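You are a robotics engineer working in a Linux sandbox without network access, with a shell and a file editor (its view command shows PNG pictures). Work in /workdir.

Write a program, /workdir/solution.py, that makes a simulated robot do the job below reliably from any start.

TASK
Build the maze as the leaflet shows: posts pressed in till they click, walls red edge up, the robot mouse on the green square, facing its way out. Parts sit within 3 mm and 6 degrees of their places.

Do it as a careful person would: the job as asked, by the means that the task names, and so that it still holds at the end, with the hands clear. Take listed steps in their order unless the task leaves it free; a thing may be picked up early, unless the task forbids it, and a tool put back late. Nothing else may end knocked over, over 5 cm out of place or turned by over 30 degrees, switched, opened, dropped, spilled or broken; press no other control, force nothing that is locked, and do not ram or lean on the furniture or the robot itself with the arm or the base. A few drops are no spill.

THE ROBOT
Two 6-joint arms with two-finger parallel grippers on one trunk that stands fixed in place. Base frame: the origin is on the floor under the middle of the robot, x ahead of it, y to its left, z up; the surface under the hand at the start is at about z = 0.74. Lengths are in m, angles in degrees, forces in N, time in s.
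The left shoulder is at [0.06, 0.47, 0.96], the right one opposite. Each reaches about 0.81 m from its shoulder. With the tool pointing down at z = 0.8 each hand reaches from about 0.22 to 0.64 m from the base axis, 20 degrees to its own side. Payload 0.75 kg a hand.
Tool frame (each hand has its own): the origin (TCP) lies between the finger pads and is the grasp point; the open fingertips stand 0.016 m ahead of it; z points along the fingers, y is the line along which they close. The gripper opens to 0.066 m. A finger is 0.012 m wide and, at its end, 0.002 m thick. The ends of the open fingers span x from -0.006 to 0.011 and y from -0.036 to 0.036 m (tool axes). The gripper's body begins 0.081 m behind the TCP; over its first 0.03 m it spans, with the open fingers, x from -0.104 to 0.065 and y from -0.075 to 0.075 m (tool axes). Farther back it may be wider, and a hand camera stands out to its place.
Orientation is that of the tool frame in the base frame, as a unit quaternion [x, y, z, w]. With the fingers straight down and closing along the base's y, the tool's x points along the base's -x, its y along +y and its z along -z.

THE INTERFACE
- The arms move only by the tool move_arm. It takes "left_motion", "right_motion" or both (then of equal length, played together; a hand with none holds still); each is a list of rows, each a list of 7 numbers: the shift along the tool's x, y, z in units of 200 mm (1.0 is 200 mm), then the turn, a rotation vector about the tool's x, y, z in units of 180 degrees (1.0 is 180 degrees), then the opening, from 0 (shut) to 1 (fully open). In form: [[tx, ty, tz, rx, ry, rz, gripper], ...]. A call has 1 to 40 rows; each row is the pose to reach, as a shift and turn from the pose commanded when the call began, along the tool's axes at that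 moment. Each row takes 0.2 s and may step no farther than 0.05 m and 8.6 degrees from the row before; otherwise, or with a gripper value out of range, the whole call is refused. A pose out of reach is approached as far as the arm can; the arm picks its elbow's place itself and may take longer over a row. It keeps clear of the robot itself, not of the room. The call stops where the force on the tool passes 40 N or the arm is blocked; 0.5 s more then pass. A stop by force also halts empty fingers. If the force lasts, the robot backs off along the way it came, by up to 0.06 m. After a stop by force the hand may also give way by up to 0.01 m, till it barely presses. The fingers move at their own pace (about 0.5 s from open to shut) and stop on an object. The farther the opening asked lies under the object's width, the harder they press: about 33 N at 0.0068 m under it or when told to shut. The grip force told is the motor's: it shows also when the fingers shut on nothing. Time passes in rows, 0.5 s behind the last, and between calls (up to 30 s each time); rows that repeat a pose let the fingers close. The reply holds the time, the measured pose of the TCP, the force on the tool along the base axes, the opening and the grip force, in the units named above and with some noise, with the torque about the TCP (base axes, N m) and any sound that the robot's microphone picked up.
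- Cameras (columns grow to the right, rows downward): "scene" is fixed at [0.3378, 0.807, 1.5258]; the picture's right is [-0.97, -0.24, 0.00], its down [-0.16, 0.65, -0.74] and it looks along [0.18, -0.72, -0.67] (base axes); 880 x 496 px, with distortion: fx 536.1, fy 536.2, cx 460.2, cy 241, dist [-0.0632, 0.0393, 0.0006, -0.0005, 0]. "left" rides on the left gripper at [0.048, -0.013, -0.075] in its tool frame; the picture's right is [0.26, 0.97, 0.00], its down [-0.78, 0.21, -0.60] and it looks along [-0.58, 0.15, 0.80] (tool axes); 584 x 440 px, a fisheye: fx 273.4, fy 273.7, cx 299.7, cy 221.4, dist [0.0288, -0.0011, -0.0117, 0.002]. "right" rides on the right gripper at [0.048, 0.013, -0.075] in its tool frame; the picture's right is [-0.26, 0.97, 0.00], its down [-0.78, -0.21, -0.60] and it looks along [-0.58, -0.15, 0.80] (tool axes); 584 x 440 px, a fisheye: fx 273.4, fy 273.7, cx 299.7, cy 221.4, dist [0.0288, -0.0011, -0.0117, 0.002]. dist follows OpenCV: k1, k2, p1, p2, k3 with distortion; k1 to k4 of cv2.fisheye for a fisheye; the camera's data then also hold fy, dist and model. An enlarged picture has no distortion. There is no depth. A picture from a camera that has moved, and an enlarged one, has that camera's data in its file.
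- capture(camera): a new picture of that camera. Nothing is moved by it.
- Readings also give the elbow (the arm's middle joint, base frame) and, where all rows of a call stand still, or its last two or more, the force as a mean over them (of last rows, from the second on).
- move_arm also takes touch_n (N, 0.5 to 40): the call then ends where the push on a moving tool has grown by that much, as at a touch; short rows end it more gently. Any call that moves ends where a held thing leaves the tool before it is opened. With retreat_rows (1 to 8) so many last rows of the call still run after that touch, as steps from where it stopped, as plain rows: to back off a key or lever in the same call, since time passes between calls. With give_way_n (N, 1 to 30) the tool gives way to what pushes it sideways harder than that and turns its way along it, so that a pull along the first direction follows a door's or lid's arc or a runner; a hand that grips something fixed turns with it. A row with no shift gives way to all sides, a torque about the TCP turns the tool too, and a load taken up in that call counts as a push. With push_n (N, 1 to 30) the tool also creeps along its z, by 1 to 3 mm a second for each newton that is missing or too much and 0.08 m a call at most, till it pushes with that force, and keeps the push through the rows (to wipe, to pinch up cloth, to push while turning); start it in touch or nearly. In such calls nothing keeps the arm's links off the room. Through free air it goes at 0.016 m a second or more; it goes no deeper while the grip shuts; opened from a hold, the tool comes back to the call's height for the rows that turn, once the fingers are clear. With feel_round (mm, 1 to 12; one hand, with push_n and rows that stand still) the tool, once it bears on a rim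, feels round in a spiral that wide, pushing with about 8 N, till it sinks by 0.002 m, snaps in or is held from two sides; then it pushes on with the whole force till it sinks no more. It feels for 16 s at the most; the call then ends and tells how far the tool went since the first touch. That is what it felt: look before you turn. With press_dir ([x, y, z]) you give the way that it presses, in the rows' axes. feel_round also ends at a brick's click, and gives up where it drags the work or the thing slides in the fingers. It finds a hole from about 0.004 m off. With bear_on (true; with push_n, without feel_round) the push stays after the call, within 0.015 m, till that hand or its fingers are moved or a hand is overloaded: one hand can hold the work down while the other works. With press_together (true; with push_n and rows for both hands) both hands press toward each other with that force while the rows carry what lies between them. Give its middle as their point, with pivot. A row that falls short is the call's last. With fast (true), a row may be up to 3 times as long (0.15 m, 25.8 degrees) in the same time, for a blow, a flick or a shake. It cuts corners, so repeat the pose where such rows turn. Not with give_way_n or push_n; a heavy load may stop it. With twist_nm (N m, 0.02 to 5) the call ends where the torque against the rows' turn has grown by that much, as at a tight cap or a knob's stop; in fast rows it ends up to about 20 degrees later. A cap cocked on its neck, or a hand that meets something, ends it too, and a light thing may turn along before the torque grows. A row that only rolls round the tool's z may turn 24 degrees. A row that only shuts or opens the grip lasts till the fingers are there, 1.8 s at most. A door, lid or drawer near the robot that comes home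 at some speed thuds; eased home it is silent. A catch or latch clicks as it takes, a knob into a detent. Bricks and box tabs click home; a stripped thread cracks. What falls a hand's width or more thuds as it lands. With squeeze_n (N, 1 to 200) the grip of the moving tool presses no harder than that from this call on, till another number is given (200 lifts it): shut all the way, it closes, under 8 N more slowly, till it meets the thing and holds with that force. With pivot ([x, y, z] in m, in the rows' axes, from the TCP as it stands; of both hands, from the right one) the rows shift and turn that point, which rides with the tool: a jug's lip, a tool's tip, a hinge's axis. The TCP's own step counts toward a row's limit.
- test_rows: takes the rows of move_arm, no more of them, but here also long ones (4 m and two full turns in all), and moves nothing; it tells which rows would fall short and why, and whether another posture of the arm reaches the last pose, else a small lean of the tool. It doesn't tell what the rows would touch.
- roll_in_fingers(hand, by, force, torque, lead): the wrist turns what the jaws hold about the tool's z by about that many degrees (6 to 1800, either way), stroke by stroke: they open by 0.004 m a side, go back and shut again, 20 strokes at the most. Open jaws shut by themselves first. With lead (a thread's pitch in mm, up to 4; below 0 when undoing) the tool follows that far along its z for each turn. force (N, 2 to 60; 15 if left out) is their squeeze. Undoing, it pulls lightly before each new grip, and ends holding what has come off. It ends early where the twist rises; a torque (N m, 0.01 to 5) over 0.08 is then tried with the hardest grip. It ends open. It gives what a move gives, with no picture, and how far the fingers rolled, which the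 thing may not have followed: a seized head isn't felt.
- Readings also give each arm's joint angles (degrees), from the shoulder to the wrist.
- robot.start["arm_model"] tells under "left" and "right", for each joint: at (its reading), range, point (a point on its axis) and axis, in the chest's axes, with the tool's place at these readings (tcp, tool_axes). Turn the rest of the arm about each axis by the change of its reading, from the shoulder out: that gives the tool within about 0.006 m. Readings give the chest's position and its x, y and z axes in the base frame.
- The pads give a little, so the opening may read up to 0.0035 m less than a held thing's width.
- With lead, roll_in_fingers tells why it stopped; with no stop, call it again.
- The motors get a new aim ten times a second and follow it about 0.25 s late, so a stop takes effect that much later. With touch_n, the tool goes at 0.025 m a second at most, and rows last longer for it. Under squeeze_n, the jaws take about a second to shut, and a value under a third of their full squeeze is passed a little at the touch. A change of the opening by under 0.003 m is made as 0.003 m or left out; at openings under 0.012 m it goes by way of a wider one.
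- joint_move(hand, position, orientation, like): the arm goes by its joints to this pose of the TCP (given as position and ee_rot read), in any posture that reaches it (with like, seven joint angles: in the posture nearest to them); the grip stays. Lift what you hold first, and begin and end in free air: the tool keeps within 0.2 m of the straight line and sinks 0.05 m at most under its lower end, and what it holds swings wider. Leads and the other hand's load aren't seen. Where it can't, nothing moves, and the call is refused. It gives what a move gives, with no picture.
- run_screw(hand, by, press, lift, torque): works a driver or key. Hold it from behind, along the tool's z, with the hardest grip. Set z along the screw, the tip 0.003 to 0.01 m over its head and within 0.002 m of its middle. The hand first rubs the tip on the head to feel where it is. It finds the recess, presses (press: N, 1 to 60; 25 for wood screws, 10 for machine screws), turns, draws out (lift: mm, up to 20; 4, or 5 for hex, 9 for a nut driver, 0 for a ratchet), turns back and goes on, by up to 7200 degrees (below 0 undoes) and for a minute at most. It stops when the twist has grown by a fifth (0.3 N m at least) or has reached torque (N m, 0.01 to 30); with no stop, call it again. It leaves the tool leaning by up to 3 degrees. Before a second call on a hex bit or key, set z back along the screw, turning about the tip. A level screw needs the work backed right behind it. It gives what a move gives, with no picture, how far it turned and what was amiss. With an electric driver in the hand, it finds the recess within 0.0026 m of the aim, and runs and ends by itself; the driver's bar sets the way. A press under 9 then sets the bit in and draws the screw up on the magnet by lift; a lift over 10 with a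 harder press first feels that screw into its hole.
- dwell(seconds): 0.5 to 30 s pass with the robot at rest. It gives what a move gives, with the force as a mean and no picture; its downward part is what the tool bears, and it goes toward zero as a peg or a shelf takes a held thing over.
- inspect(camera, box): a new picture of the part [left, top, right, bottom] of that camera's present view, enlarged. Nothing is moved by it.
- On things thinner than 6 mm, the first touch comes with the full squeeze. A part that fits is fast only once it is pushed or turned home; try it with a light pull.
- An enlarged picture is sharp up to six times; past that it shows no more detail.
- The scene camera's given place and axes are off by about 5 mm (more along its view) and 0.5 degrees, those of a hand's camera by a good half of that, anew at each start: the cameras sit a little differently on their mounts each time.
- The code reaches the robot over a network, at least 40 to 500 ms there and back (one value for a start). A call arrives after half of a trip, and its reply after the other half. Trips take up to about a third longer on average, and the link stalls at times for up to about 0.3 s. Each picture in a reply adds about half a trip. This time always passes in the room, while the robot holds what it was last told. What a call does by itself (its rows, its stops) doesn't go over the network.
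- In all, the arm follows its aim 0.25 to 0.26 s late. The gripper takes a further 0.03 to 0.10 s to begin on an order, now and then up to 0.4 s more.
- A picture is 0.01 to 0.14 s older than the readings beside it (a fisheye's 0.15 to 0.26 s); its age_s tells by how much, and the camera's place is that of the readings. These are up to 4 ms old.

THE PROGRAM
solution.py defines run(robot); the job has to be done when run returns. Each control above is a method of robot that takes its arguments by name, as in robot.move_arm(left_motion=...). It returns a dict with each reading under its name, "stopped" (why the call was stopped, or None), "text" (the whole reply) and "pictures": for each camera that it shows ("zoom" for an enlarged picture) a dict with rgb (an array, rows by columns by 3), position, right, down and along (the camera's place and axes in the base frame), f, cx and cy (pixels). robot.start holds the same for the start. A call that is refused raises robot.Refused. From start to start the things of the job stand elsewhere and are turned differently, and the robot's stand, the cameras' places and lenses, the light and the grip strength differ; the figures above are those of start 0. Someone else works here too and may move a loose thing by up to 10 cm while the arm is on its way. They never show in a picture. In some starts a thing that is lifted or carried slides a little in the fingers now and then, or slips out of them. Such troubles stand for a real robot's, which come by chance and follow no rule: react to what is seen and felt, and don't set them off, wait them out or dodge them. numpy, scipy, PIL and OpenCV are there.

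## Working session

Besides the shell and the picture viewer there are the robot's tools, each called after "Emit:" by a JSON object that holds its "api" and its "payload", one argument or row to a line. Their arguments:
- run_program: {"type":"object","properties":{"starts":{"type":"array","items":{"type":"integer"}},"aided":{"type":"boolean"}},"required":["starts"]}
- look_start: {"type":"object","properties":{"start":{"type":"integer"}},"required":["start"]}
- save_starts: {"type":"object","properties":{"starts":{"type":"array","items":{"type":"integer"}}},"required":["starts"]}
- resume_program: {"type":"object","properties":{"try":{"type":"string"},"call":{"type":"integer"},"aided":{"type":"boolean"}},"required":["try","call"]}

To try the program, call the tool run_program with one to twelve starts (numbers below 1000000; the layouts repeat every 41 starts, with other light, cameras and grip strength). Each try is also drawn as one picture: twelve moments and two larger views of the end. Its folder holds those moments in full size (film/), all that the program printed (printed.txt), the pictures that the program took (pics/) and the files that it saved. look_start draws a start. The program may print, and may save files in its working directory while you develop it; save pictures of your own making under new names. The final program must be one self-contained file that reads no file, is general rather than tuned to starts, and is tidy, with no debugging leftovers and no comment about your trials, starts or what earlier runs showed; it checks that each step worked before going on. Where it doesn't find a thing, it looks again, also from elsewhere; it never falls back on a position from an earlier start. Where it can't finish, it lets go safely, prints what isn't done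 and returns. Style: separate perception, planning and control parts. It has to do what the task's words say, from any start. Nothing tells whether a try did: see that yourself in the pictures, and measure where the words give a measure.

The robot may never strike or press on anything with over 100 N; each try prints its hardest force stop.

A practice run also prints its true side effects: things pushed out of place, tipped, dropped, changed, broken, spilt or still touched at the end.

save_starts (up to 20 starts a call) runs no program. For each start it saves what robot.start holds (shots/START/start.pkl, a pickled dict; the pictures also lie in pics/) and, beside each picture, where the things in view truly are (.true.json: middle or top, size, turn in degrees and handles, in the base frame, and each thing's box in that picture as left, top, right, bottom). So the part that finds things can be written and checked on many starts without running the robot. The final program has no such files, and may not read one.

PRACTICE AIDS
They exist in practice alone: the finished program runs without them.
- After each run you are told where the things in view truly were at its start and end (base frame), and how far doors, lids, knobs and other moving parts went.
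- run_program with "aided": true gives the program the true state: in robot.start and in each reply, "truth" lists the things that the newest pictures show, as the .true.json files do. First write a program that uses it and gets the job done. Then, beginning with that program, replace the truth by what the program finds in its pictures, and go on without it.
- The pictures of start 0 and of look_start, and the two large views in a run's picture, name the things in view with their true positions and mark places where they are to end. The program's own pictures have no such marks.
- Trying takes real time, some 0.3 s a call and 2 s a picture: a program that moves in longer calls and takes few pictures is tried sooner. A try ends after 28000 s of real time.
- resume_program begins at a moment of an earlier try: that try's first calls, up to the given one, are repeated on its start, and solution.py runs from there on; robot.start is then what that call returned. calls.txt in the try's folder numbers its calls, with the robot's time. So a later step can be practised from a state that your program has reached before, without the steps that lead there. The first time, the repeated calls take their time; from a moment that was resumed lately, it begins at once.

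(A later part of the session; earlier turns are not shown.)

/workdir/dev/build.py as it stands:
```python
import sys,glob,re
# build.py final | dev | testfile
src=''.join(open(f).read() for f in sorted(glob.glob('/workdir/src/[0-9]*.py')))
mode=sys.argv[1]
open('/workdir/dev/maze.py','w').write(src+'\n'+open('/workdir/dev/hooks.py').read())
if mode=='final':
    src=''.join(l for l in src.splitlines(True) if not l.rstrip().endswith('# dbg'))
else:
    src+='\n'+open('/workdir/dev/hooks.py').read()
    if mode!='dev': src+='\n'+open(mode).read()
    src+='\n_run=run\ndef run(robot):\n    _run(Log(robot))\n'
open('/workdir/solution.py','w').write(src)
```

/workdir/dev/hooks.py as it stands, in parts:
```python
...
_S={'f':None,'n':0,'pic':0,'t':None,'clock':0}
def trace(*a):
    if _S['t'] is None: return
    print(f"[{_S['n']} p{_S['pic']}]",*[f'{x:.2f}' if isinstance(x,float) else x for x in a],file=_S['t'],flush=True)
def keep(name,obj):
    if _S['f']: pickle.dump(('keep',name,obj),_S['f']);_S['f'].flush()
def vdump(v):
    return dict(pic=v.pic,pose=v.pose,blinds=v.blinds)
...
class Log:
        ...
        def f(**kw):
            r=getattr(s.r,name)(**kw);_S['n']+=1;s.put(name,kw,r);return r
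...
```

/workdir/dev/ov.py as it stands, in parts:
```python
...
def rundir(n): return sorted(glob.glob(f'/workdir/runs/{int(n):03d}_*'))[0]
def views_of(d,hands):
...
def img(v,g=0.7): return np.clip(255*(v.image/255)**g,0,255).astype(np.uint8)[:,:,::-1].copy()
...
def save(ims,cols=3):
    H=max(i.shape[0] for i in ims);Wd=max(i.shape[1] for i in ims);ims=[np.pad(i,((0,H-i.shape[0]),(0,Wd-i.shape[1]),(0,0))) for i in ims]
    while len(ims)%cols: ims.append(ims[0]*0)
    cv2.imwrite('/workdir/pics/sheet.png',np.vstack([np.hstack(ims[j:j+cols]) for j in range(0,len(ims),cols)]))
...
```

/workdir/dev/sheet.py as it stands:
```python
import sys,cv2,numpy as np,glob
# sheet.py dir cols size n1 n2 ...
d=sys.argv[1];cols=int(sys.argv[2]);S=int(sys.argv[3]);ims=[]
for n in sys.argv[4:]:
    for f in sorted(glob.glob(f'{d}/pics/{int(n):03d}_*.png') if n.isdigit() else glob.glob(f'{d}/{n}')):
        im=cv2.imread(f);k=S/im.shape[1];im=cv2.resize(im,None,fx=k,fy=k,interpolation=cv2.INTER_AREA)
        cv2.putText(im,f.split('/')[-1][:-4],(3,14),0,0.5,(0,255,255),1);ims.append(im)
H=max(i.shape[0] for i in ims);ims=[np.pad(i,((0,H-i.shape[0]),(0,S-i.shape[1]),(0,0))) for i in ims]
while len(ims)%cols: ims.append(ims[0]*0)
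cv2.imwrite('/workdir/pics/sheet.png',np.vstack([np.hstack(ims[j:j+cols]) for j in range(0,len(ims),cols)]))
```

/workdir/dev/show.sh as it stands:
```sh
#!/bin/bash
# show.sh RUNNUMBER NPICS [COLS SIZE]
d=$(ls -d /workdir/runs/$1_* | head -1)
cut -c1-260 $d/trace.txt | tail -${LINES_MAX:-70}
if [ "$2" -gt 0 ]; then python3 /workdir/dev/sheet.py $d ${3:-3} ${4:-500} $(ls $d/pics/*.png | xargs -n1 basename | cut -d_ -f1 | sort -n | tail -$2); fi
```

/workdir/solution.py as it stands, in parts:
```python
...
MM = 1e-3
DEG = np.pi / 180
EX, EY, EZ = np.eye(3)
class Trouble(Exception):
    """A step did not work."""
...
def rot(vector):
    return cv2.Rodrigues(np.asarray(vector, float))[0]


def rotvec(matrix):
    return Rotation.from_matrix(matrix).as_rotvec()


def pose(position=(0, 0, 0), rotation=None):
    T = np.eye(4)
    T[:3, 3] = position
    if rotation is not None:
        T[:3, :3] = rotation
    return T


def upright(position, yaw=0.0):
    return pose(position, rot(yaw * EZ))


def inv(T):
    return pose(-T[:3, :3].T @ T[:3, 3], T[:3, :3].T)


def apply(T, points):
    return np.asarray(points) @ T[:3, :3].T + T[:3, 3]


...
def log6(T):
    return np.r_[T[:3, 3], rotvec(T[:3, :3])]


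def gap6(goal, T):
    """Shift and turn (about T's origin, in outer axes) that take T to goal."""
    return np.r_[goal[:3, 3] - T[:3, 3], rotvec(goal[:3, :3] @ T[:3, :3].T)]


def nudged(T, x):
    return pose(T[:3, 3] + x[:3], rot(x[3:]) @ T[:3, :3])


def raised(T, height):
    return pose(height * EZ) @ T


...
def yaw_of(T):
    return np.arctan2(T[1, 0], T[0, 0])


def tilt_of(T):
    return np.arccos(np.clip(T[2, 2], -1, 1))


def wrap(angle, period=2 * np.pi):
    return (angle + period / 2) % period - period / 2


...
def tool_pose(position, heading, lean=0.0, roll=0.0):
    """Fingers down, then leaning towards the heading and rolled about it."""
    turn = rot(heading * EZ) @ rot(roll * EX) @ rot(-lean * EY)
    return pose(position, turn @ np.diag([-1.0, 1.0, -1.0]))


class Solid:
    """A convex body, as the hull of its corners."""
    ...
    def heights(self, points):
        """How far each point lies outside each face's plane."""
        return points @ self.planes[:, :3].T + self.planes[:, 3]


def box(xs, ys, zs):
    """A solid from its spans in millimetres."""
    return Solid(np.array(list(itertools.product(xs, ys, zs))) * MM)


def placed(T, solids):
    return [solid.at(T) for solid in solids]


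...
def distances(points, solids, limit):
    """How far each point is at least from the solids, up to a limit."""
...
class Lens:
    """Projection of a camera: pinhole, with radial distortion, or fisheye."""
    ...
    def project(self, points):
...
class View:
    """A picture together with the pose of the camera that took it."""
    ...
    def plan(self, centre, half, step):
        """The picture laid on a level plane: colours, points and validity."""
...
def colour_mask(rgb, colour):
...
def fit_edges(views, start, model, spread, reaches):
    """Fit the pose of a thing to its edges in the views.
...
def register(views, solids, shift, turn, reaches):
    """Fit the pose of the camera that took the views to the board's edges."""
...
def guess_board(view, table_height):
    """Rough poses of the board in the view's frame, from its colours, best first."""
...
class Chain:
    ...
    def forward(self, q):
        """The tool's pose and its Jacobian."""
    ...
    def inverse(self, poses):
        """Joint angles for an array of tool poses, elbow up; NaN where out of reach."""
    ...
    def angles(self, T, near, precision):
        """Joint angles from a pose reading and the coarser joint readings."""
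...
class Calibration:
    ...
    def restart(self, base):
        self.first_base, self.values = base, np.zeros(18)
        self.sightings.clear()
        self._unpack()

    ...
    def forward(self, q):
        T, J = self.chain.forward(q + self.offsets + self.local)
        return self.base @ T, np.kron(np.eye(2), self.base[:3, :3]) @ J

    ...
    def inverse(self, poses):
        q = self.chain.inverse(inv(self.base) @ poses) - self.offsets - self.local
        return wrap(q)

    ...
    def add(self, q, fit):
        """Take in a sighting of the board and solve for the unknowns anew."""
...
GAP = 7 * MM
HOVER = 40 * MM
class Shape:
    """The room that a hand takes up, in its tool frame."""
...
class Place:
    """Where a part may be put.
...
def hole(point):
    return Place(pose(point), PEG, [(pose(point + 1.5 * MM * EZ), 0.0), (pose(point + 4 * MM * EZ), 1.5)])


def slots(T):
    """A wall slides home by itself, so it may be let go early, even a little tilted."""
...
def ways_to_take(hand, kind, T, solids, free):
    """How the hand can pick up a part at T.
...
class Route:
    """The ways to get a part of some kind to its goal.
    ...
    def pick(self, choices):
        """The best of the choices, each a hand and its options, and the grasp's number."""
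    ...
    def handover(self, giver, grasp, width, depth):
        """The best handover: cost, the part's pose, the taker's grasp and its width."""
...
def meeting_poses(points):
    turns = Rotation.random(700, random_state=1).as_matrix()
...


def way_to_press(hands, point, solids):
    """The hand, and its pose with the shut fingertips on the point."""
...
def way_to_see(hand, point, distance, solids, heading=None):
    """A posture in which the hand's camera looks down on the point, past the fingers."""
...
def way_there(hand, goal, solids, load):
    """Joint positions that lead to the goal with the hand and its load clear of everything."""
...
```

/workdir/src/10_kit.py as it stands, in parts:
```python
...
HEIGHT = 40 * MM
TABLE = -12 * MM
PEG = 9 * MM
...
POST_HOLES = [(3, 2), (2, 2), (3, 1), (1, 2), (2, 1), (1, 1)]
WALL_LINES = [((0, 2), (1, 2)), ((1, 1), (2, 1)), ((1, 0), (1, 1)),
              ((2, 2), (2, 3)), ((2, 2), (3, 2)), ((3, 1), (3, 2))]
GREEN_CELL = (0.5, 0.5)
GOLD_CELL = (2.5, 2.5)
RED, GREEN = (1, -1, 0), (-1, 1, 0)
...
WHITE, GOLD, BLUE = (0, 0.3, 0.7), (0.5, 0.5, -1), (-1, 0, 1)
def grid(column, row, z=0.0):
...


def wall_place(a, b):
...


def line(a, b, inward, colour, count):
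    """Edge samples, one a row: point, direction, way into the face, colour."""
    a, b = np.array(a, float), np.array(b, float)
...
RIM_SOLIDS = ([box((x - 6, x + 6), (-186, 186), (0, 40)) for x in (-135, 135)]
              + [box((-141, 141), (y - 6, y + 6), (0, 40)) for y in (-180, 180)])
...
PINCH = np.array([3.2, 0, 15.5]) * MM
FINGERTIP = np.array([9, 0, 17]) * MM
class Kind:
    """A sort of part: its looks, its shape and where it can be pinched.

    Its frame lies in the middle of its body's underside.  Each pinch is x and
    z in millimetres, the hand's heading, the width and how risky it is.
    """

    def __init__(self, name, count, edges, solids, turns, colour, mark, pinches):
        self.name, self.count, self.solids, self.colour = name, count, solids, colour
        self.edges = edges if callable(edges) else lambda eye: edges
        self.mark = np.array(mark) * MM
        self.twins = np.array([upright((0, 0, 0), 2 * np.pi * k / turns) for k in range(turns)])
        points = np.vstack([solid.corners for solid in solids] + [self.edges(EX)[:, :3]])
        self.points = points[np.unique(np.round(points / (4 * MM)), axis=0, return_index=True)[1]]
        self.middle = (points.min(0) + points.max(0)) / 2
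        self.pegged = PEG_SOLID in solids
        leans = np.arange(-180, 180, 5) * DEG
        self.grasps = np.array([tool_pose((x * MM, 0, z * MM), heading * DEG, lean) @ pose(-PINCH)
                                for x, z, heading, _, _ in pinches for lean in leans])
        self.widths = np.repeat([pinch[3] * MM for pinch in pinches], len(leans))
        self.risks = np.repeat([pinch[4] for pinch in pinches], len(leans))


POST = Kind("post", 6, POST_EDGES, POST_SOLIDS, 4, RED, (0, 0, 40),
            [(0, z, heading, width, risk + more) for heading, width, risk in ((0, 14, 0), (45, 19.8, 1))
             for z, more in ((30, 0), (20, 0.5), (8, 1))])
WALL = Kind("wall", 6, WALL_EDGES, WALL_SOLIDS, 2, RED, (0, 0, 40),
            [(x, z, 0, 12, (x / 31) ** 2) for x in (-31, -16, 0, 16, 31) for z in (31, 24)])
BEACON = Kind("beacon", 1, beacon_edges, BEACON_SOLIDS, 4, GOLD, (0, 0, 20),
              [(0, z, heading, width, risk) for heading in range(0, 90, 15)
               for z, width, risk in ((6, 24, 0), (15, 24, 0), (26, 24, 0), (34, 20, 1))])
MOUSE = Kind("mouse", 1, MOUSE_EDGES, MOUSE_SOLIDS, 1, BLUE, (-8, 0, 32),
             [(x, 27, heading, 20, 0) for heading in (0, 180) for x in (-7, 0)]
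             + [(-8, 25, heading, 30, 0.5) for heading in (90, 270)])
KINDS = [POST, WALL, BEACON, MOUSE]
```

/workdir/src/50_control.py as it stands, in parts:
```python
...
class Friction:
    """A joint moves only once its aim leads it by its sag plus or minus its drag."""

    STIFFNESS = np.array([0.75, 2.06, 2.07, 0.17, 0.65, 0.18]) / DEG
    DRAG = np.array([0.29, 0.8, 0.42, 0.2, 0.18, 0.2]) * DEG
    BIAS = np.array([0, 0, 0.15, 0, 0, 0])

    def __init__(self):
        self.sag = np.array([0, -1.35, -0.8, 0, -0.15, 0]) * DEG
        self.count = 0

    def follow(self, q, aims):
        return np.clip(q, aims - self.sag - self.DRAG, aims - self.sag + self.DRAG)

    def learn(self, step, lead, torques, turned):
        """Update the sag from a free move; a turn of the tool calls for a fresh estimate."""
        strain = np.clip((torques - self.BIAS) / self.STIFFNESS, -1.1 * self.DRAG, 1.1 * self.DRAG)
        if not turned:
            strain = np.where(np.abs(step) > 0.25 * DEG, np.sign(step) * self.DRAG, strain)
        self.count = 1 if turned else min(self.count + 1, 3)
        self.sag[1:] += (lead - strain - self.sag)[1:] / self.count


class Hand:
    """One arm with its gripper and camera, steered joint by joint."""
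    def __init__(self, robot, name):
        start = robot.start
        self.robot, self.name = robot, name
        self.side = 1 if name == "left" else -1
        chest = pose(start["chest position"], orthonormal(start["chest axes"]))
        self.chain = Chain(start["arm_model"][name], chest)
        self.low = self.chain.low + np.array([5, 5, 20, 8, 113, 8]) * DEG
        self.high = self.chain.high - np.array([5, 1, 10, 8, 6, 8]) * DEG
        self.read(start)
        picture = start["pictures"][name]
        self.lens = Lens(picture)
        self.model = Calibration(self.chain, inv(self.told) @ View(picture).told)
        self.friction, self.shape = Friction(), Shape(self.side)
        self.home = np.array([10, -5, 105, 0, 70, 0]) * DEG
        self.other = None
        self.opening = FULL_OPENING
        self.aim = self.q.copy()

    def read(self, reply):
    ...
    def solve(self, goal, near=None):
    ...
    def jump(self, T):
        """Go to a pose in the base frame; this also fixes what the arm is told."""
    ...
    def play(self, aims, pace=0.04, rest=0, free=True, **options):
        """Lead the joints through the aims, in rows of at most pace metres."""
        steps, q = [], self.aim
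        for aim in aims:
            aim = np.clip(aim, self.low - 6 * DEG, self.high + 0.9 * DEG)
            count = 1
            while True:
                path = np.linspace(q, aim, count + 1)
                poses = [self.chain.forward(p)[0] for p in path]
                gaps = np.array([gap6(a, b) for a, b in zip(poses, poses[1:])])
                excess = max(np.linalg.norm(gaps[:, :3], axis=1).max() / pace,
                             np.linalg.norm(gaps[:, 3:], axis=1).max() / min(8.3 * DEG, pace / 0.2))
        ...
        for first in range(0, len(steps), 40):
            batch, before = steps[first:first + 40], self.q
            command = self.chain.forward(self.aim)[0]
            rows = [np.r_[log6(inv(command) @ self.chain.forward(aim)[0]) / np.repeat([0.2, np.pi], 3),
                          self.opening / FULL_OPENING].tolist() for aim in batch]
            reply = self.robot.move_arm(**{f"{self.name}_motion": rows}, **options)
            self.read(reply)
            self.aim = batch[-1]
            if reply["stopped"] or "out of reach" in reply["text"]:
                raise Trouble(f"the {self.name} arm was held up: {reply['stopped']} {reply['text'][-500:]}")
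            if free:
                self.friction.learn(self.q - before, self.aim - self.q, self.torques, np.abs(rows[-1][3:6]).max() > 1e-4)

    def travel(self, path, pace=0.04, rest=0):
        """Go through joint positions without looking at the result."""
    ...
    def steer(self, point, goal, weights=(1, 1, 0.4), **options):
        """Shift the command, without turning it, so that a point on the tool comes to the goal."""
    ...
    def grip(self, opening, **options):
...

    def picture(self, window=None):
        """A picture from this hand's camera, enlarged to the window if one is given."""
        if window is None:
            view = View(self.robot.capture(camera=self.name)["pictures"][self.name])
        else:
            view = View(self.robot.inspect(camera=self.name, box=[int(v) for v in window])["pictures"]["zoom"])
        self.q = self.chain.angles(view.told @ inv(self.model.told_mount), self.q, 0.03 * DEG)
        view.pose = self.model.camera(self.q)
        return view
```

```bash
cd /workdir && cat > src/25_finders.py <<'E'


def fit_part(kind, view, starts, spread, solids, reach):
    """The best fit of a part from several starting poses, searching reach metres around."""
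    def model(T, eye):
        return kind.edges(apply(inv(T), eye)), placed(T, kind.solids) + solids

    eye, middle = view.pose[:3, 3], apply(starts[0], kind.middle)
    between = np.linspace(eye, middle, 30)
    solids = [solid for solid in solids if solid.heights(between).max(1).min() < 60 * MM]
    scale = view.lens.focal[0] / np.linalg.norm(eye - middle)
    reaches = [int(np.clip(share * reach * scale, 3, 24)) for share in (1, 0.5, 0.25, 0.1)]
    best = None
    for start in starts:
        fit = fit_edges([view], start, model, spread, reaches)
        if best is None or fit.agree > best.agree:
            best = fit
        if best.share > 0.85:
            break
    return best


def scattered(T, spread, count):
    """The pose and others around it."""
    offsets = np.random.default_rng(0).normal(size=(count - 1, 6)) * spread
    return [T] + [nudged(T, offset) for offset in offsets]


def convincing(fit):
    return fit.agree >= 20 and fit.share > 0.5


def standing_parts(kind, view, centre, solids):
    """Fits of the upright parts of a kind around the centre, from patches of their colour."""
    level, step = (0.0 if kind.pegged else TABLE), 1.5 * MM
    rgb, points, _ = view.plan(np.r_[centre[:2], level + kind.mark[2]], (0.25, 0.25), step)
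    mask = cv2.morphologyEx(colour_mask(rgb, kind.colour).astype(np.uint8), cv2.MORPH_CLOSE, np.ones((3, 3)))
    count, labels = cv2.connectedComponents(mask)
    fits = []
    for label in range(1, count):
        patch = points[labels == label]
        if len(patch) < 25:
            continue
        variances, axes = np.linalg.eigh(np.cov(patch[:, :2].T))
        width, length = np.sqrt(12 * variances)
        if not (0.5 * kind.patch[0] < length < 1.7 * kind.patch[0] and 0.5 * kind.patch[1] < width < 1.9 * kind.patch[1]):
            continue
        yaws = {WALL: [np.arctan2(axes[1, 1], axes[0, 1])], MOUSE: np.arange(0, 360, 15) * DEG,
                POST: np.array([0, 22, 45, 67]) * DEG, BEACON: [0.0]}[kind]
        starts = [upright(patch.mean(0), yaw) @ pose(-kind.mark) for yaw in yaws]
        if distances(apply(starts[0], kind.middle)[None], solids, 10 * MM)[0] < 5 * MM:
            continue
        fit = fit_part(kind, view, starts, RESTING, solids, 6 * MM)
        fit = fit_part(kind, view, scattered(fit.pose, 0.3 * RESTING, 4), RESTING, solids, 3 * MM)
        trace('  spot', kind.name, fit.pose[:3, 3] / MM, yaw_of(fit.pose) / DEG, fit.agree, fit.seen)  # dbg
        if convincing(fit):
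            fits.append(fit)
    return fits


RESTING = np.array([5 * MM, 5 * MM, 1.5 * MM, 0.4 * DEG, 0.4 * DEG, 6 * DEG])
HELD = np.array([4 * MM, 1 * MM, 4 * MM, 2 * DEG, 10 * DEG, 2 * DEG])


def held_part(kind, view, mount, fingers, expected):
    """The pose of a part in the tool frame: it may have slid or swung between the pads."""
    camera, blinds = view.pose, view.blinds
    view.pose, view.blinds = mount, fingers
    fit = fit_part(kind, view, scattered(expected, 0.25 * HELD, 6), HELD, [], 3 * MM)
    for size in (1, 2.5):
        if fit.share < 0.7:
            swings = np.random.default_rng(1).normal(size=(int(24 * size), 3)) * [3 * MM, 3 * MM, 12 * DEG] * size
            starts = [pose(PINCH + [x, 0, z], rot(angle * EY)) @ pose(-PINCH) @ expected for x, z, angle in swings]
            other = fit_part(kind, view, starts, HELD, [], 5 * MM)
            fit = max(fit, other, key=lambda f: f.agree * f.share)
    view.pose, view.blinds = camera, blinds
    return fit


class Part:
    """One part of the kit, as last seen."""

    def __init__(self, kind):
        self.kind = kind
        self.pose = None
        self.hand, self.held, self.width = None, None, 0.0
        self.built = False

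    def solids(self):
        if self.hand:
            return placed(self.hand.tool @ self.held, self.kind.solids)
        return [] if self.pose is None else placed(self.pose, self.kind.solids)


class Scene:
    """What is known of the table."""

    def __init__(self):
        self.parts = [Part(kind) for kind in KINDS for _ in range(kind.count)]
        leaflet = [(x + 0.45 * z, y, z) for x in (0.18, 0.3) for y in (-0.19, 0.19) for z in (TABLE, 0.26)]
        self.fixtures = RIM_SOLIDS + [box((-900, 900), (-900, 900), (-100, -12)),
                                      box((-150, 150), (-205, 205), (-12, 0)), Solid(leaflet)]

    def solids(self, without=None):
        return self.fixtures + [solid for part in self.parts if part is not without for solid in part.solids()]

    def missing(self):
        return [part for part in self.parts if part.pose is None and not part.hand]

    def discover(self, view, centre):
        """Take in the missing parts that stand in the view."""
        for kind in KINDS:
            missing = [part for part in self.missing() if part.kind is kind]
            fits = standing_parts(kind, view, centre, self.solids()) if missing else []
            for part, fit in zip(missing, sorted(fits, key=lambda fit: -fit.agree)):
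                part.pose = upright(np.r_[fit.pose[:2, 3], 0.0 if kind.pegged else TABLE], yaw_of(fit.pose))
                if kind.pegged:
                    self.fixtures.append(box((-28, 28), (-28, 28), (-12, 0)).at(part.pose))
E
python3 - <<'E'
p='/workdir/src/10_kit.py';s=open(p).read()
s=s.replace('''    Its frame lies in the middle of its body's underside.  Each pinch is x and
    z in millimetres, the hand's heading, the width and how risky it is.
''','''    Its frame lies in the middle of its body's underside.  From above it shows
    a patch of its colour around the mark.  Each pinch is x and z, the hand's
    heading, the width and how risky it is.  All is in millimetres and degrees.
''')
s=s.replace("colour, mark, pinches):","colour, mark, patch, pinches):").replace("self.mark = np.array(mark) * MM","self.mark, self.patch = np.array(mark) * MM, np.array(patch) * MM")
s=s.replace("4, RED, (0, 0, 40),","4, RED, (0, 0, 40), (14, 14),").replace("2, RED, (0, 0, 40),","2, RED, (0, 0, 40), (75, 12),").replace("GOLD, (0, 0, 20),","GOLD, (0, 0, 20), (34, 22),").replace("BLUE, (-8, 0, 32),","BLUE, (-8, 0, 32), (36, 24),")
open(p,'w').write(s)
p='/workdir/src/50_control.py';s=open(p).read()
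s=s.replace('''            if reply["stopped"] or "out of reach" in reply["text"]:
                raise Trouble(f"the {self.name} arm was held up: {reply['stopped']} {reply['text'][-500:]}")
''','''            keep('move', (self.name, before, self.q, np.array(batch), self.torques, self.force, free, self.friction.sag.copy(), rows[-1], self.width))  # dbg
            self.clicked |= "snap" in str(reply.get("heard"))
            if reply["stopped"] or "out of reach" in reply["text"]:
                self.aim = None
                raise Trouble(f"the {self.name} arm was held up: {reply['stopped'] or 'out of reach'}")
''')
s=s.replace('''        steps, q = [], self.aim
''','''        steps, q = [], self.aim
''')
s=s.replace('''        self.other = None
''','''        self.other, self.clicked = None, False
''')
s=s.replace('''                self.aim = None
''','''                self.jump(self.told)
''')
s=s.replace('''    def picture(self, window=None):
        """A picture from this hand's camera, enlarged to the window if one is given."""
        if window is None:
            view = View(self.robot.capture(camera=self.name)["pictures"][self.name])
        else:
            view = View(self.robot.inspect(camera=self.name, box=[int(v) for v in window])["pictures"]["zoom"])
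        self.q = self.chain.angles(view.told @ inv(self.model.told_mount), self.q, 0.03 * DEG)
        view.pose = self.model.camera(self.q)
        return view
''','''    def settle(self, point, goal, across, along, tries=8, axis=EZ):
        """Steer until the point is near enough to the goal, across the axis and along it."""
        weights = np.where(np.abs(axis) > 0.9, 0.4, 1)
        for _ in range(tries):
            miss = apply(self.tool, point) - goal
            trace('   miss', miss / MM)  # dbg
            if np.linalg.norm(np.cross(miss, axis)) < across and abs(miss @ axis) < along:
                return True
            self.steer(point, goal, weights)
        return False

    def glide(self, goal, pace=0.02, rest=0):
        """Move the tool to the goal along a straight line."""
        start, q, path = self.tool, self.q, []
        gap = gap6(goal, start)
        count = 1 + int(max(np.linalg.norm(gap[:3]) / 0.02, np.linalg.norm(gap[3:]) / 0.1))
        for share in np.arange(1, count + 1) / count:
            q = self.solve(nudged(start, share * gap), q)[0]
            path.append(q)
        self.travel(path, pace, rest)

    def push(self, point, force, q):
        """Lead the joints beyond q by as much as makes the point press with the force."""
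        T, J = self.model.forward(q)
        effect = J[:3] + np.cross(J[3:].T, T[:3, :3] @ point).T
        lead = effect.T @ force / Friction.PRESSING
        self.play([q + self.friction.sag + lead + Friction.DRAG * np.tanh(3 * lead / Friction.DRAG)], 0.01, 1, False)

    def picture(self, point=None, half=150):
        """A picture from this hand's camera, enlarged around the point if one is given."""
        if point is None:
            view = View(self.robot.capture(camera=self.name)["pictures"][self.name])
        else:
            centre = self.lens.project(apply(inv(self.model.camera(self.q)), point)[None])[0]
            centre = np.clip(centre, half, self.picture_size - half)
            window = [int(v) for v in np.r_[centre - half, centre + half]]
            view = View(self.robot.inspect(camera=self.name, box=window)["pictures"]["zoom"])
        self.q = self.chain.angles(view.told @ inv(self.model.told_mount), self.q, 0.03 * DEG)
        view.pose = self.model.camera(self.q)
        view.blinds = self.shape.solids(self.tool, self.width)[:2]
        return view
''')
s=s.replace('''        self.lens = Lens(picture)
''','''        self.lens, self.picture_size = Lens(picture), np.array(picture["rgb"].shape[1::-1])
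''')
s=s.replace('''    DRAG = np.array''','''    PRESSING = np.array([1.4, 4.4, 4.0, 0.4, 1.5, 0.3]) / DEG
    DRAG = np.array''')
open(p,'w').write(s)
E
cat > src/60_job.py <<'E'


# ----------------------------------------------------------------------------
# The job
# ----------------------------------------------------------------------------

CALIBRATION_POSES = [((-.12, .12, .16), -40, 10), ((-.1, .1, .13), -5, 20), ((-.08, .1, .13), -80, 25),
                     ((-.08, .05, .12), -85, 50), ((-.04, .04, .12), -40, 50), ((-.04, .1, .12), 0, 45),
                     ((-.12, .1, .11), -20, -10), ((-.06, .14, .12), -110, 10), ((-.1, .05, .11), -45, 25)]
LOOKOUTS = [(0, 0.3), (0.15, 0.32), (0.15, -0.29), (0, -0.29), (-0.16, -0.27), (-0.16, 0.3), (-0.22, 0), (0, 0)]


class Builder:
    """Carries out the leaflet's steps and checks each of them."""

    def __init__(self, robot):
        self.robot, self.scene = robot, Scene()
        self.hands = left, right = [Hand(robot, name) for name in ("left", "right")]
        left.other, right.other = right, left

    # Getting ready

    def prepare(self):
        first = {hand: (hand.q, View(self.robot.start["pictures"][hand.name])) for hand in self.hands}
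        for hand in self.hands:
            hand.jump(hand.chain.forward(hand.home)[0])
        for hand in self.hands:
            self.calibrate(hand, *first[hand])
            self.park(hand)
        self.scene.fixtures.append(box((-400, 215), (-700, 700), (0, 855)).at(self.hands[0].model.base))
        self.meetings = meeting_poses([(-0.16, 0, 0.1)])

    def calibrate(self, hand, q, view):
        """Find the board, then learn the arm's errors by looking at it from many sides."""
        fits = []
        for board in guess_board(view, 0.74):
            for view.pose in scattered(inv(board) @ view.told, [6 * MM] * 3 + [1 * DEG] * 3, 4):
                fits.append(register([view], RIM_SOLIDS, 0.03, 0.1, (16, 16, 10, 6, 3)))
        fit = max(fits, key=lambda fit: fit.agree)
        trace('first', fit.agree, fit.seen)  # dbg
        base = upright((0, 0, 0), yaw_of(fit.pose @ inv(view.told)))
        base[:3, 3] = fit.pose[:3, 3] - (base @ view.told)[:3, 3]
        hand.model.restart(base)
        hand.model.add(q, fit)
        for position, heading, lean in CALIBRATION_POSES:
            tool = tool_pose(np.array(position) * [1, hand.side, 1], hand.side * heading * DEG, lean * DEG)
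            self.go(hand, hand.solve(tool)[0], rest=3)
            whole = hand.picture()
            fit = register([whole], RIM_SOLIDS, 0.02, 0.1, (16, 10, 6, 3))
            middle = hand.picture(apply(hand.tool, PINCH))
            whole.pose = middle.pose = fit.pose
            fit = register([whole, middle], RIM_SOLIDS, 0.02, 0.1, (4, 3))
            trace('cal', fit.agree, fit.seen, gap6(fit.pose, hand.model.camera(hand.q))[:3] / MM)  # dbg
            if fit.share > 0.5:
                hand.model.add(hand.q, fit)
        m = hand.model; trace('calib', m.offsets / DEG, m.values[6:9] / MM, m.values[9:12] / DEG, log6(inv(m.base))[:3] / MM, log6(inv(m.base))[3:] / DEG)  # dbg

    def survey(self):
        """Look over the table until every part is accounted for."""
        for heading in (None, 1, -1):
            for x, y in LOOKOUTS:
                if not self.scene.missing():
                    return
                hand, point = self.hands[y < 0], np.array([x, y, 0.0])
                q = way_to_see(hand, point, 0.26, self.obstacles(hand), heading)
                if q is not None:
                    self.park(hand.other)
                    self.go(hand, q, rest=3)
                    trace('survey', x, y)  # dbg
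                    self.scene.discover(hand.picture(point), point)

    # Moving about

    def load(self, hand):
        return next((part for part in self.scene.parts if part.hand is hand), None)

    def obstacles(self, hand, without=None):
        other = hand.other
        near = other.shape.solids(other.tool, other.opening) if other.model.sightings else []
        return self.scene.solids(without or self.load(hand)) + near

    def go(self, hand, q, rest=0):
        part = self.load(hand)
        load = apply(part.held, part.kind.points) if part else None
        hand.travel(way_there(hand, q, self.obstacles(hand), load), rest=rest)

    def reach(self, hand, tool, rest=0):
        q = hand.model.inverse(tool[None])[0]
        if not np.isfinite(q).all():
            raise Trouble(f"the {hand.name} hand does not reach so far")
        self.go(hand, np.clip(q, hand.low, hand.high), rest)

    def park(self, hand):
        if np.abs(hand.q - hand.home).max() > 10 * DEG:
            self.go(hand, hand.home)

    # Looking closely

    def locate(self, hand, part):
        """Fit the part's pose anew from where the hand is."""
        kind = part.kind
        view = hand.picture(apply(part.pose, kind.middle), 140 if kind is WALL else 90)
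        if part.hand:
            view.blinds += part.hand.shape.solids(part.hand.tool, part.hand.width)
        spread = np.repeat([3 * MM, 3 * DEG], 3) if part.hand else RESTING
        fit = fit_part(kind, view, scattered(part.pose, 0.4 * spread, 8), spread, self.scene.solids(part), 4 * MM)
        keep('locate', (vdump(view), kind.name, part.pose, fit.pose))  # dbg
        trace('locate', kind.name, fit.agree, fit.seen, fit.pose[:3, 3] / MM, 'moved', gap6(fit.pose, part.pose) / [MM, MM, MM, DEG, DEG, DEG], true_gap(self.robot, kind, fit.pose))  # dbg
        return fit

    def examine(self, hand, part):
        """See how the part sits in the fingers, and where the hand is over the board."""
        view = hand.picture((apply(hand.tool, PINCH) + apply(hand.tool @ part.held, np.zeros(3))) / 2)
        fingers = hand.shape.solids(np.eye(4), hand.width)[:2]
        fit = held_part(part.kind, view, hand.model.mount, fingers, part.held)
        keep('held', (vdump(view), part.kind.name, hand.tool @ part.held, hand.tool @ fit.pose))  # dbg
        slip = gap6(fit.pose, part.held) / [MM, MM, MM, DEG, DEG, DEG]  # dbg
        if convincing(fit):
            part.held = fit.pose
        board = register([view], self.scene.solids(), 1.5 * MM, 0.4 * DEG, (8, 5, 3))
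        shift = gap6(board.pose, view.pose)[:3] / MM  # dbg
        if board.agree > 40 and board.share > 0.5:
            hand.model.add(hand.q, board)
        part.pose = hand.tool @ part.held
        trace('examine', fit.agree, fit.seen, 'slip', slip, 'board', board.agree, board.seen, shift, 'at', part.pose[:3, 3] / MM, true_gap(self.robot, part.kind, part.pose))  # dbg
        return convincing(fit)

    # Handling

    def take(self, hand, part, tool, opening, width):
        """Pick up a part that stands or lies somewhere."""
        self.park(hand.other)
        hand.opening = opening
        grasp = inv(part.pose) @ tool
        top = apply(part.pose, part.kind.points)[:, 2].max()
        height = top + 22 * MM + abs(tool[2, 1]) * opening / 2 - apply(tool, PINCH)[2]
        self.reach(hand, raised(tool, height), rest=3)
        fit = self.locate(hand, part)
        if not convincing(fit):
            part.pose = None
            raise Trouble(f"the {part.kind.name} is no longer there")
        part.pose = fit.pose
        tool = part.pose @ grasp
        if np.linalg.norm(gap6(tool, hand.tool)[3:]) > 2.5 * DEG:
            hand.glide(raised(tool, height))
        target = apply(tool, PINCH)
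        hand.settle(PINCH, target + (height - 10 * MM) * EZ, 2 * MM, 5 * MM)
        hand.settle(PINCH, target + 0.35 * (height - 10 * MM) * EZ, 2 * MM, 4 * MM)
        hand.settle(PINCH, target, 1.2 * MM, 1.5 * MM)
        self.clasp(hand, part, width)
        if part.kind.pegged:
            start = apply(hand.tool, PINCH)
            for rise in (6 * MM, 14 * MM):
                hand.steer(PINCH, start + rise * EZ, free=False)
        hand.glide(raised(hand.tool, 35 * MM), rest=2)
        self.examine(hand, part)

    def clasp(self, hand, part, width, planned=None):
        tool = hand.tool
        hand.grip(0.0)
        trace('clasp', hand.width / MM, width / MM, hand.force, gap6(hand.tool, tool)[:3] / MM)  # dbg
        if hand.width < 0.5 * width:
            raise Trouble(f"the {hand.name} hand missed the {part.kind.name}")
        held = inv(tool) @ part.pose if planned is None else planned
        held[1, 3] -= (apply(held, self.pinched) - PINCH)[1]
        held = pose(PINCH, self.unskew) @ pose(-PINCH) @ held
        part.hand, part.held, part.width = hand, held, width

    def put(self, hand, part, place, stop, opening):
        """Lower the part into its place and let go.  Returns False if it has to be planned anew."""
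        entry = place.pose[2, 3] + place.entry - stop[2, 3]
        axis = stop[:3, 2]
        foot = np.array([0, 0, -PEG if part.kind.pegged else 0.0])

        def at(height):
            return stop @ pose(height * EZ)

        self.park(hand.other)
        before = part.held
        self.reach(hand, at(entry + 18 * MM) @ inv(part.held), rest=3)
        self.examine(hand, part)
        slip = gap6(part.held, before)
        if np.linalg.norm(slip[:3]) > 4 * MM or np.linalg.norm(slip[3:]) > 5 * DEG:
            return False
        for attempt in range(5):
            for _ in range(3):
                twist = gap6(stop, hand.tool @ part.held)[3:]
                trace(' twist', twist / DEG)  # dbg
                if np.linalg.norm(twist) < 1.0 * DEG:
                    break
                hand.turn(apply(part.held, foot), twist)
            hand.settle(apply(part.held, foot), apply(at(entry + 5 * MM), foot), 1 * MM, 2 * MM)
            hand.play([hand.aim], rest=1, free=False)
            self.examine(hand, part)
            point = apply(part.held, foot)
            hand.settle(point, apply(at(entry + 2.5 * MM), foot), 0.45 * MM, 1.5 * MM)
            if self.lower(hand, point, apply(stop, foot), axis, entry):
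                break
            hand.steer(point, apply(at(entry + 8 * MM), foot), free=False)
        else:
            raise Trouble(f"the {part.kind.name} does not go in")
        part.pose = place.pose @ min(part.kind.twins, key=lambda twin: np.linalg.norm(gap6(place.pose @ twin, stop)[3:]))
        self.release(hand, part, opening)
        hand.glide(raised(hand.tool, HOVER), rest=3)
        return True

    def lower(self, hand, point, end, axis, entry):
        """Go down along the axis in small steps.  Returns whether the part got in."""
        height = entry - 2 * MM
        while True:
            hand.steer(point, end + max(height, -0.5 * MM) * axis, free=False)
            miss = apply(hand.tool, point) - end
            trace('   lower', height / MM, miss / MM, hand.force)  # dbg
            reached = miss @ axis
            if reached < 1 * MM or height < -3 * MM or reached - height > 6 * MM:
                return reached < max(entry - 4 * MM, 1.5 * MM)
            height -= 2.5 * MM if reached > entry - 7 * MM else 6 * MM

    def release(self, hand, part, opening):
        tool = hand.tool
        hand.grip(opening)
        trace('release', gap6(hand.tool, tool)[:3] / MM)  # dbg
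        part.hand = None

    def press(self, part):
        """Press a post home with the shut fingertips."""
        top = apply(part.pose, (HEIGHT + 1.5 * MM) * EZ)
        hand, tool = way_to_press(self.hands, top, self.scene.solids(part))
        self.park(hand.other)
        hand.opening = 0.0
        self.reach(hand, raised(tool, 22 * MM))
        hand.settle(FINGERTIP, top + 4 * MM * EZ, 0.8 * MM, 2 * MM)
        for depth in (1 * MM, 3 * MM):
            hand.steer(FINGERTIP, top - depth * EZ, free=False)
        q, hand.clicked = hand.q, False
        trace(' touch', (apply(hand.tool, FINGERTIP) - top) / MM, hand.force)  # dbg
        for force in range(6, 37, 5):
            hand.push(FINGERTIP, -force * EZ, q)
            trace(' push', force, (apply(hand.tool, FINGERTIP) - top) / MM, hand.force, hand.clicked)  # dbg
            if hand.clicked or hand.force[2] > 32:
                break
        hand.push(FINGERTIP, -1 * EZ, q)
        hand.glide(raised(hand.tool, 30 * MM))
        return hand.clicked

    def hand_over(self, giver, part, T, grasp, width):
        taker = giver.other
        self.park(taker)
        self.reach(giver, T @ inv(part.held), rest=3)
        self.examine(giver, part)
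        taker.opening = width + 2 * GAP
        self.reach(taker, part.pose @ grasp @ pose(-HOVER * EZ), rest=3)
        fit = self.locate(taker, part)
        if not convincing(fit):
            raise Trouble(f"the {taker.name} hand does not see the {part.kind.name}")
        part.pose = fit.pose
        tool = part.pose @ grasp
        axis = tool[:3, 2]
        for back, across in ((25 * MM, 2 * MM), (12 * MM, 1.5 * MM), (0, 1.2 * MM)):
            taker.settle(PINCH, apply(tool, PINCH) - back * axis, across, across + 0.1 * back, axis=axis)
        opening = part.width + 2 * GAP
        self.clasp(taker, part, width)
        giver.grip(opening)
        giver.glide(giver.tool @ pose(-HOVER * EZ))
        self.park(giver)
        self.examine(taker, part)

    # The leaflet's steps

    def relays(self, kind, goal):
        if kind is POST:
            taken = [part.pose[:3, 3] for part in self.scene.parts if part.built] + [goal.pose[:3, 3]]
            return [hole(grid(*point)) for point in POST_HOLES
                    if np.linalg.norm(taken - grid(*point), axis=1).min() > 20 * MM]
        if kind is BEACON:
            return []
        return [Place(upright((-0.21, 0, TABLE), yaw * DEG)) for yaw in range(0, 360 // len(kind.twins), 15)]

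    def install(self, kind, goal):
        """Bring a part of the kind to the goal."""
        part = None
        for _ in range(14):
            if self.scene.missing():
                self.survey()
            spares = [part] if part else [p for p in self.scene.parts if p.kind is kind and not p.built]
            route = Route(self.hands, kind, goal, self.relays(kind, goal), self.meetings, self.scene.solids(part))
            if not part or not part.hand:
                pairs = [(hand, spare) for spare in spares for hand in self.hands]
                choices = [(hand, ways_to_take(hand, kind, spare.pose, self.scene.solids(spare), not kind.pegged))
                           for hand, spare in pairs]
                n, k = route.pick(choices)
                (hand, part), options = pairs[n], choices[n][1]
                part.pose = options.parts[k]
                self.pinched = apply(kind.grasps[k], PINCH)
                self.unskew = inv(inv(options.tools[k]) @ part.pose @ kind.grasps[k])[:3, :3]
                trace('== TAKE', kind.name, part.pose[:3, 3] / MM, describe(hand, options.tools[k]), self.pinched / MM, 'skew', np.linalg.norm(rotvec(self.unskew)) / DEG, 'cost', options.costs[k])  # dbg
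                self.take(hand, part, options.tools[k], options.openings[k], kind.widths[k])
                checkpoint(self, 'taken')  # dbg
                route.solids = self.scene.solids(part)
            hand, grasp = part.hand, inv(part.held)
            cost, place, stop, opening = route.put(hand, grasp, part.width)
            if not np.isfinite(cost):
                cost, T, new, width = route.handover(hand, grasp, part.width, 1)
                if T is None:
                    raise Trouble("no way")
                self.pinched, self.unskew = apply(new, PINCH), np.eye(3)
                trace('== HANDOVER', cost, describe(hand, T @ grasp), describe(hand.other, T @ new))  # dbg
                self.hand_over(hand, part, T, new, width)
                continue
            trace('== PUT', kind.name, 'goal' if place is goal else 'relay', stop[:3, 3] / MM, describe(hand, stop @ grasp), 'cost', cost)  # dbg
            hand.clicked = False
            if self.put(hand, part, place, stop, opening):
                fit = self.locate(hand, part)
                if place is goal:
                    if kind is POST and not hand.clicked:
                        self.press(part)
                    part.built = True
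                    return
        raise Trouble(f"the {kind.name} could not be put in place")

    def build(self):
        steps = ([(POST, hole(grid(*point))) for point in POST_HOLES]
                 + [(WALL, slots(wall_place(*ends))) for ends in WALL_LINES]
                 + [(BEACON, hole(grid(*GOLD_CELL))), (MOUSE, Place(pose(grid(*GREEN_CELL))))])
        for kind, goal in steps[sum(part.built for part in self.scene.parts):]:
            self.install(kind, goal)
            checkpoint(self, 'built')  # dbg
        for hand in self.hands:
            self.park(hand)


def run(robot):
    builder = Builder(robot)
    builder.prepare()
    checkpoint(builder, 'prepared')  # dbg
    builder.survey()
    checkpoint(builder, 'surveyed')  # dbg
    builder.build()
E
python3 - <<'E'
p='/workdir/src/50_control.py';s=open(p).read()
s=s.replace('''    def push(self''','''    def turn(self, point, twist):
        """Turn the tool about a point on it."""
        command, J = self.chain.forward(self.aim)
        twist = self.model.base[:3, :3].T @ twist
        step = np.linalg.solve(J, np.r_[np.cross(command[:3, :3] @ point, twist), twist])
        self.play([self.aim + step])

    def push(self''')
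open(p,'w').write(s)
p='/workdir/dev/hooks.py';s=open(p).read()
s+='''
def describe(h,T):
    q=h.model.inverse(T[None])[0]/DEG;z=T[:3,2]
    return f"{h.name[0]} lean {np.degrees(np.arctan2(-T[2,0],-T[2,2])):.0f} hd {np.degrees(np.arctan2(z[1],z[0])):.0f} roll {np.degrees(np.arcsin(T[2,1])):.0f} J2 {q[1]:.0f} J4 {q[3]:.0f} J5 {q[4]:.0f}"
_NAMES={'post':'maze post','wall':'maze wall','beacon':'goal beacon','mouse':'robot mouse'}
def true_gap(robot,kind,T):
    c=[t for t in getattr(robot,'__dict__',{}).get('truth',[]) if t['name']==_NAMES[kind.name]]
    if not c: return ''
    m=apply(T,kind.middle)+[0.56,0,0.752];t=min(c,key=lambda t:np.linalg.norm(t['centre']-m))
    return f"TRUE d {np.round((t['centre']-m)/MM,1)} dyaw {wrap(t['yaw']*DEG+(kind.name=='mouse')*90*DEG-yaw_of(T),2*np.pi/len(kind.twins))/DEG:.1f} tilt {t['tilt']}/{tilt_of(T)/DEG:.1f}"
import io,copyreg
class _P(pickle.Pickler):
    def persistent_id(s,o):
        if isinstance(o,Log): return ('robot',)
        if isinstance(o,Kind): return ('kind',o.name)
        if isinstance(o,type) and globals().get(o.__name__) is o and o.__module__==Log.__module__: return ('class',o.__name__)
def checkpoint(b,tag):
    for h in b.hands: h.reply=None
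    n=_S['n']+_S.get('base',0)
    with open(f'state_{n}.pkl','wb') as f: _P(f).dump((n,b))
    trace('CHECKPOINT',tag,n)
def restore(robot,path):
    class U(pickle.Unpickler):
        def persistent_load(s,p):
            if p[0]=='robot': return robot
            if p[0]=='kind': return next(k for k in KINDS if k.name==p[1])
            return globals()[p[1]]
    n,b=U(open(path,'rb')).load();_S['base']=n
    for h in b.hands: h.shape=Shape(h.side)
    return b
'''
open(p,'w').write(s)
E
cat > dev/e10.py <<'E'
def run(robot):
    builder = Builder(robot)
    builder.prepare()
    checkpoint(builder, 'prepared')
    builder.survey()
    checkpoint(builder, 'surveyed')
    for p in builder.scene.parts: trace(p.kind.name, None if p.pose is None else (p.pose[:3,3]/MM, yaw_of(p.pose)/DEG))
E
python3 dev/build.py dev/e10.py && python3 -c "import ast;ast.parse(open('solution.py').read())"
```

```text
(no output)
```

Emit:
{"api": "run_program", "payload": {
  "starts": [0],
  "aided": true
}}

```text
start 0: the program ran to its end; ended at 81 s after 69 calls; force stops 0; side effects: none; picture: runs/036_start0/film.png
truly, at the start (base frame, m): maze wall middle [0.344, -0.26, 0.76], turned -89.0 degrees; maze wall middle [0.395, -0.229, 0.76], turned -70.0 degrees; maze wall middle [0.472, -0.284, 0.76], turned -82.0 degrees; maze wall middle [0.537, -0.32, 0.76], turned -111.0 degrees; maze wall middle [0.61, -0.316, 0.76], turned -99.0 degrees; maze wall middle [0.704, -0.334, 0.76], turned -105.0 degrees; goal beacon middle [0.645, 0.265, 0.77], turned 90.0 degrees; robot mouse middle [0.603, 0.413, 0.756], turned -50.0 degrees; maze post middle [0.455, 0.325, 0.768], turned -90.0 degrees; maze post middle [0.505, 0.325, 0.768], turned -90.0 degrees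; maze post middle [0.555, 0.325, 0.768], turned -90.0 degrees; maze post middle [0.455, 0.275, 0.768], turned -90.0 degrees; maze post middle [0.505, 0.275, 0.768], turned -90.0 degrees; maze post middle [0.555, 0.275, 0.768], turned -90.0 degrees
truly, at the end (base frame, m): maze wall middle [0.344, -0.26, 0.76], turned -89.0 degrees; maze wall middle [0.395, -0.229, 0.76], turned -70.0 degrees; maze wall middle [0.472, -0.284, 0.76], turned -82.0 degrees; maze wall middle [0.537, -0.32, 0.76], turned -111.0 degrees; maze wall middle [0.61, -0.316, 0.76], turned -99.0 degrees; maze wall middle [0.704, -0.334, 0.76], turned -105.0 degrees; goal beacon middle [0.645, 0.265, 0.77], turned 90.0 degrees; robot mouse middle [0.603, 0.413, 0.756], turned -50.0 degrees; maze post middle [0.455, 0.325, 0.768], turned -90.0 degrees; maze post middle [0.505, 0.325, 0.768], turned -90.0 degrees; maze post middle [0.555, 0.325, 0.768], turned -90.0 degrees; maze post middle [0.455, 0.275, 0.768], turned -90.0 degrees; maze post middle [0.505, 0.275, 0.768], turned -90.0 degrees; maze post middle [0.555, 0.275, 0.768], turned -90.0 degrees
```

```bash
cd /workdir && dev/show.sh 036 0; ls runs/036_start0
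```

```text
[2 p0] first 471 968
[5 p2] cal 1248 1359 [ 0.43  2.1  -1.88]
[8 p4] cal 882 965 [0.31 0.35 0.45]
[11 p6] cal 946 1077 [0.76 1.22 0.52]
[14 p8] cal 919 1055 [ 0.65  0.95 -0.19]
[17 p10] cal 860 984 [-0.87 -0.23 -0.18]
[20 p12] cal 762 849 [0.58 0.53 0.15]
[23 p14] cal 732 791 [ 0.17  0.   -0.08]
[26 p16] cal 1027 1114 [-0.33 -0.36  0.36]
[29 p18] cal 1090 1195 [ 0.36  0.08 -0.3 ]
[29 p18] calib [-0.    0.28  0.04  0.38 -3.35  0.87] [ 0.09 -1.15 -0.36] [-0.16  0.21  0.14] [569.15  -2.85 749.64] [-0.21  0.28 -0.07]
[30 p18] first 653 968
[33 p20] cal 1158 1274 [ 1.4  -3.15 -0.42]
[36 p22] cal 981 1046 [-0.72  0.86 -0.21]
[39 p24] cal 1101 1222 [ 1.43 -0.61 -0.02]
[42 p26] cal 907 1066 [ 0.35 -0.12  0.25]
[45 p28] cal 928 1054 [-0.3  -0.01 -0.3 ]
[48 p30] cal 813 889 [-0.19  0.31 -0.  ]
[51 p32] cal 700 770 [0.01 0.27 0.21]
[54 p34] cal 1178 1256 [-0.06 -0.37 -0.16]
[57 p36] cal 929 1036 [ 0.04 -0.07 -0.06]
[57 p36] calib [-0.    0.11  0.1   0.11  0.09  0.67] [-1.61 -0.99 -6.03] [-0.16 -0.01  0.02] [558.77   0.64 751.67] [0.1  0.17 0.01]
[58 p36] CHECKPOINT prepared 58
[59 p36] survey 0 0.30
[60 p37]   spot post [-104.16  277.2     0.22] -0.04 166 174
[60 p37]   spot post [-104.42  327.21   -0.62] -0.37 154 175
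[60 p37]   spot post [-54.32 277.08   0.91] -0.29 152 158
[60 p37]   spot post [-54.61 328.01  -1.04] 0.42 162 172
[60 p37]   spot post [ -4.2  276.9    0.56] -0.62 176 187
[60 p37]   spot post [ -4.08 327.38  -0.69] 0.74 178 188
[60 p37]   spot beacon [ 77.39 268.91  -0.92] 0.16 52 119
[60 p37]   spot mouse [ 42.22 413.36 -10.39] 40.00 116 141
[61 p37] survey 0.15 0.32
[62 p38]   spot beacon [ 82.28 273.98   0.67] 0.00 69 118
[64 p38] survey 0.15 -0.29
[65 p39]   spot wall [  50.83 -316.03  -12.52] 80.81 70 72
[65 p39]   spot wall [ 145.06 -333.88  -12.92] 74.53 72 78
[66 p39] survey 0 -0.29
[67 p40]   spot wall [ -87.71 -283.78  -12.24] 97.59 76 84
[67 p40]   spot wall [ -22.23 -320.47  -13.07] 69.11 72 73
[68 p40] survey -0.16 -0.27
[69 p41]   spot wall [-215.7  -259.79  -12.18] 91.08 81 88
[69 p41]   spot wall [-164.32 -228.8   -12.24] 109.74 81 88
[69 p41] CHECKPOINT surveyed 69
[69 p41] post (array([ -4.08, 327.38,   0.  ]), np.float64(0.7408737551098344))
[69 p41] post (array([ -4.2, 276.9,   0. ]), np.float64(-0.6203330790030334))
[69 p41] post (array([-104.16,  277.2 ,    0.  ]), np.float64(-0.04176030809386688))
[69 p41] post (array([-54.61, 328.01,   0.  ]), np.float64(0.42002215368080326))
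[69 p41] post (array([-104.42,  327.21,    0.  ]), np.float64(-0.36762735330480184))
[69 p41] post (array([-54.32, 277.08,   0.  ]), np.float64(-0.2938291587348999))
[69 p41] wall (array([ 145.06, -333.88,  -12.  ]), np.float64(74.5296642380463))
[69 p41] wall (array([  50.83, -316.03,  -12.  ]), np.float64(80.80541988150836))
[69 p41] wall (array([ -87.71, -283.78,  -12.  ]), np.float64(97.58882092569557))
[69 p41] wall (array([ -22.23, -320.47,  -12.  ]), np.float64(69.10521672287994))
[69 p41] wall (array([-215.7 , -259.79,  -12.  ]), np.float64(91.07901717884586))
[69 p41] wall (array([-164.32, -228.8 ,  -12.  ]), np.float64(109.74028039003015))
[69 p41] beacon (array([ 82.28, 273.98,   0.  ]), np.float64(0.004221112246737457))
[69 p41] mouse (array([ 42.22, 413.36, -12.  ]), np.float64(40.00436219290332))
calls.txt
film
film.png
log.pkl
pics
printed.txt
solution.py
state_58.pkl
state_69.pkl
trace.txt
```

```bash
cd /workdir && cat > dev/v1.py <<'E'
exec(open('/workdir/dev/ov.py').read())
class Rb: pass
d=rundir(36);b=restore(Rb(),d+'/state_69.pkl')
vs=views_of(d,{h.name:h for h in b.hands})[-5:]
ims=[img(v,1.0) for v in vs]
for v,im in zip(vs,ims):
    for c,col in((RED,(0,0,255)),(GOLD,(255,0,255)),(BLUE,(255,255,0))):
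        cs,_=cv2.findContours(colour_mask(v.image,c).astype(np.uint8),1,1);cv2.drawContours(im,cs,-1,col,1)
save(ims)
E
python3 dev/v1.py
```

```text
(no output)
```

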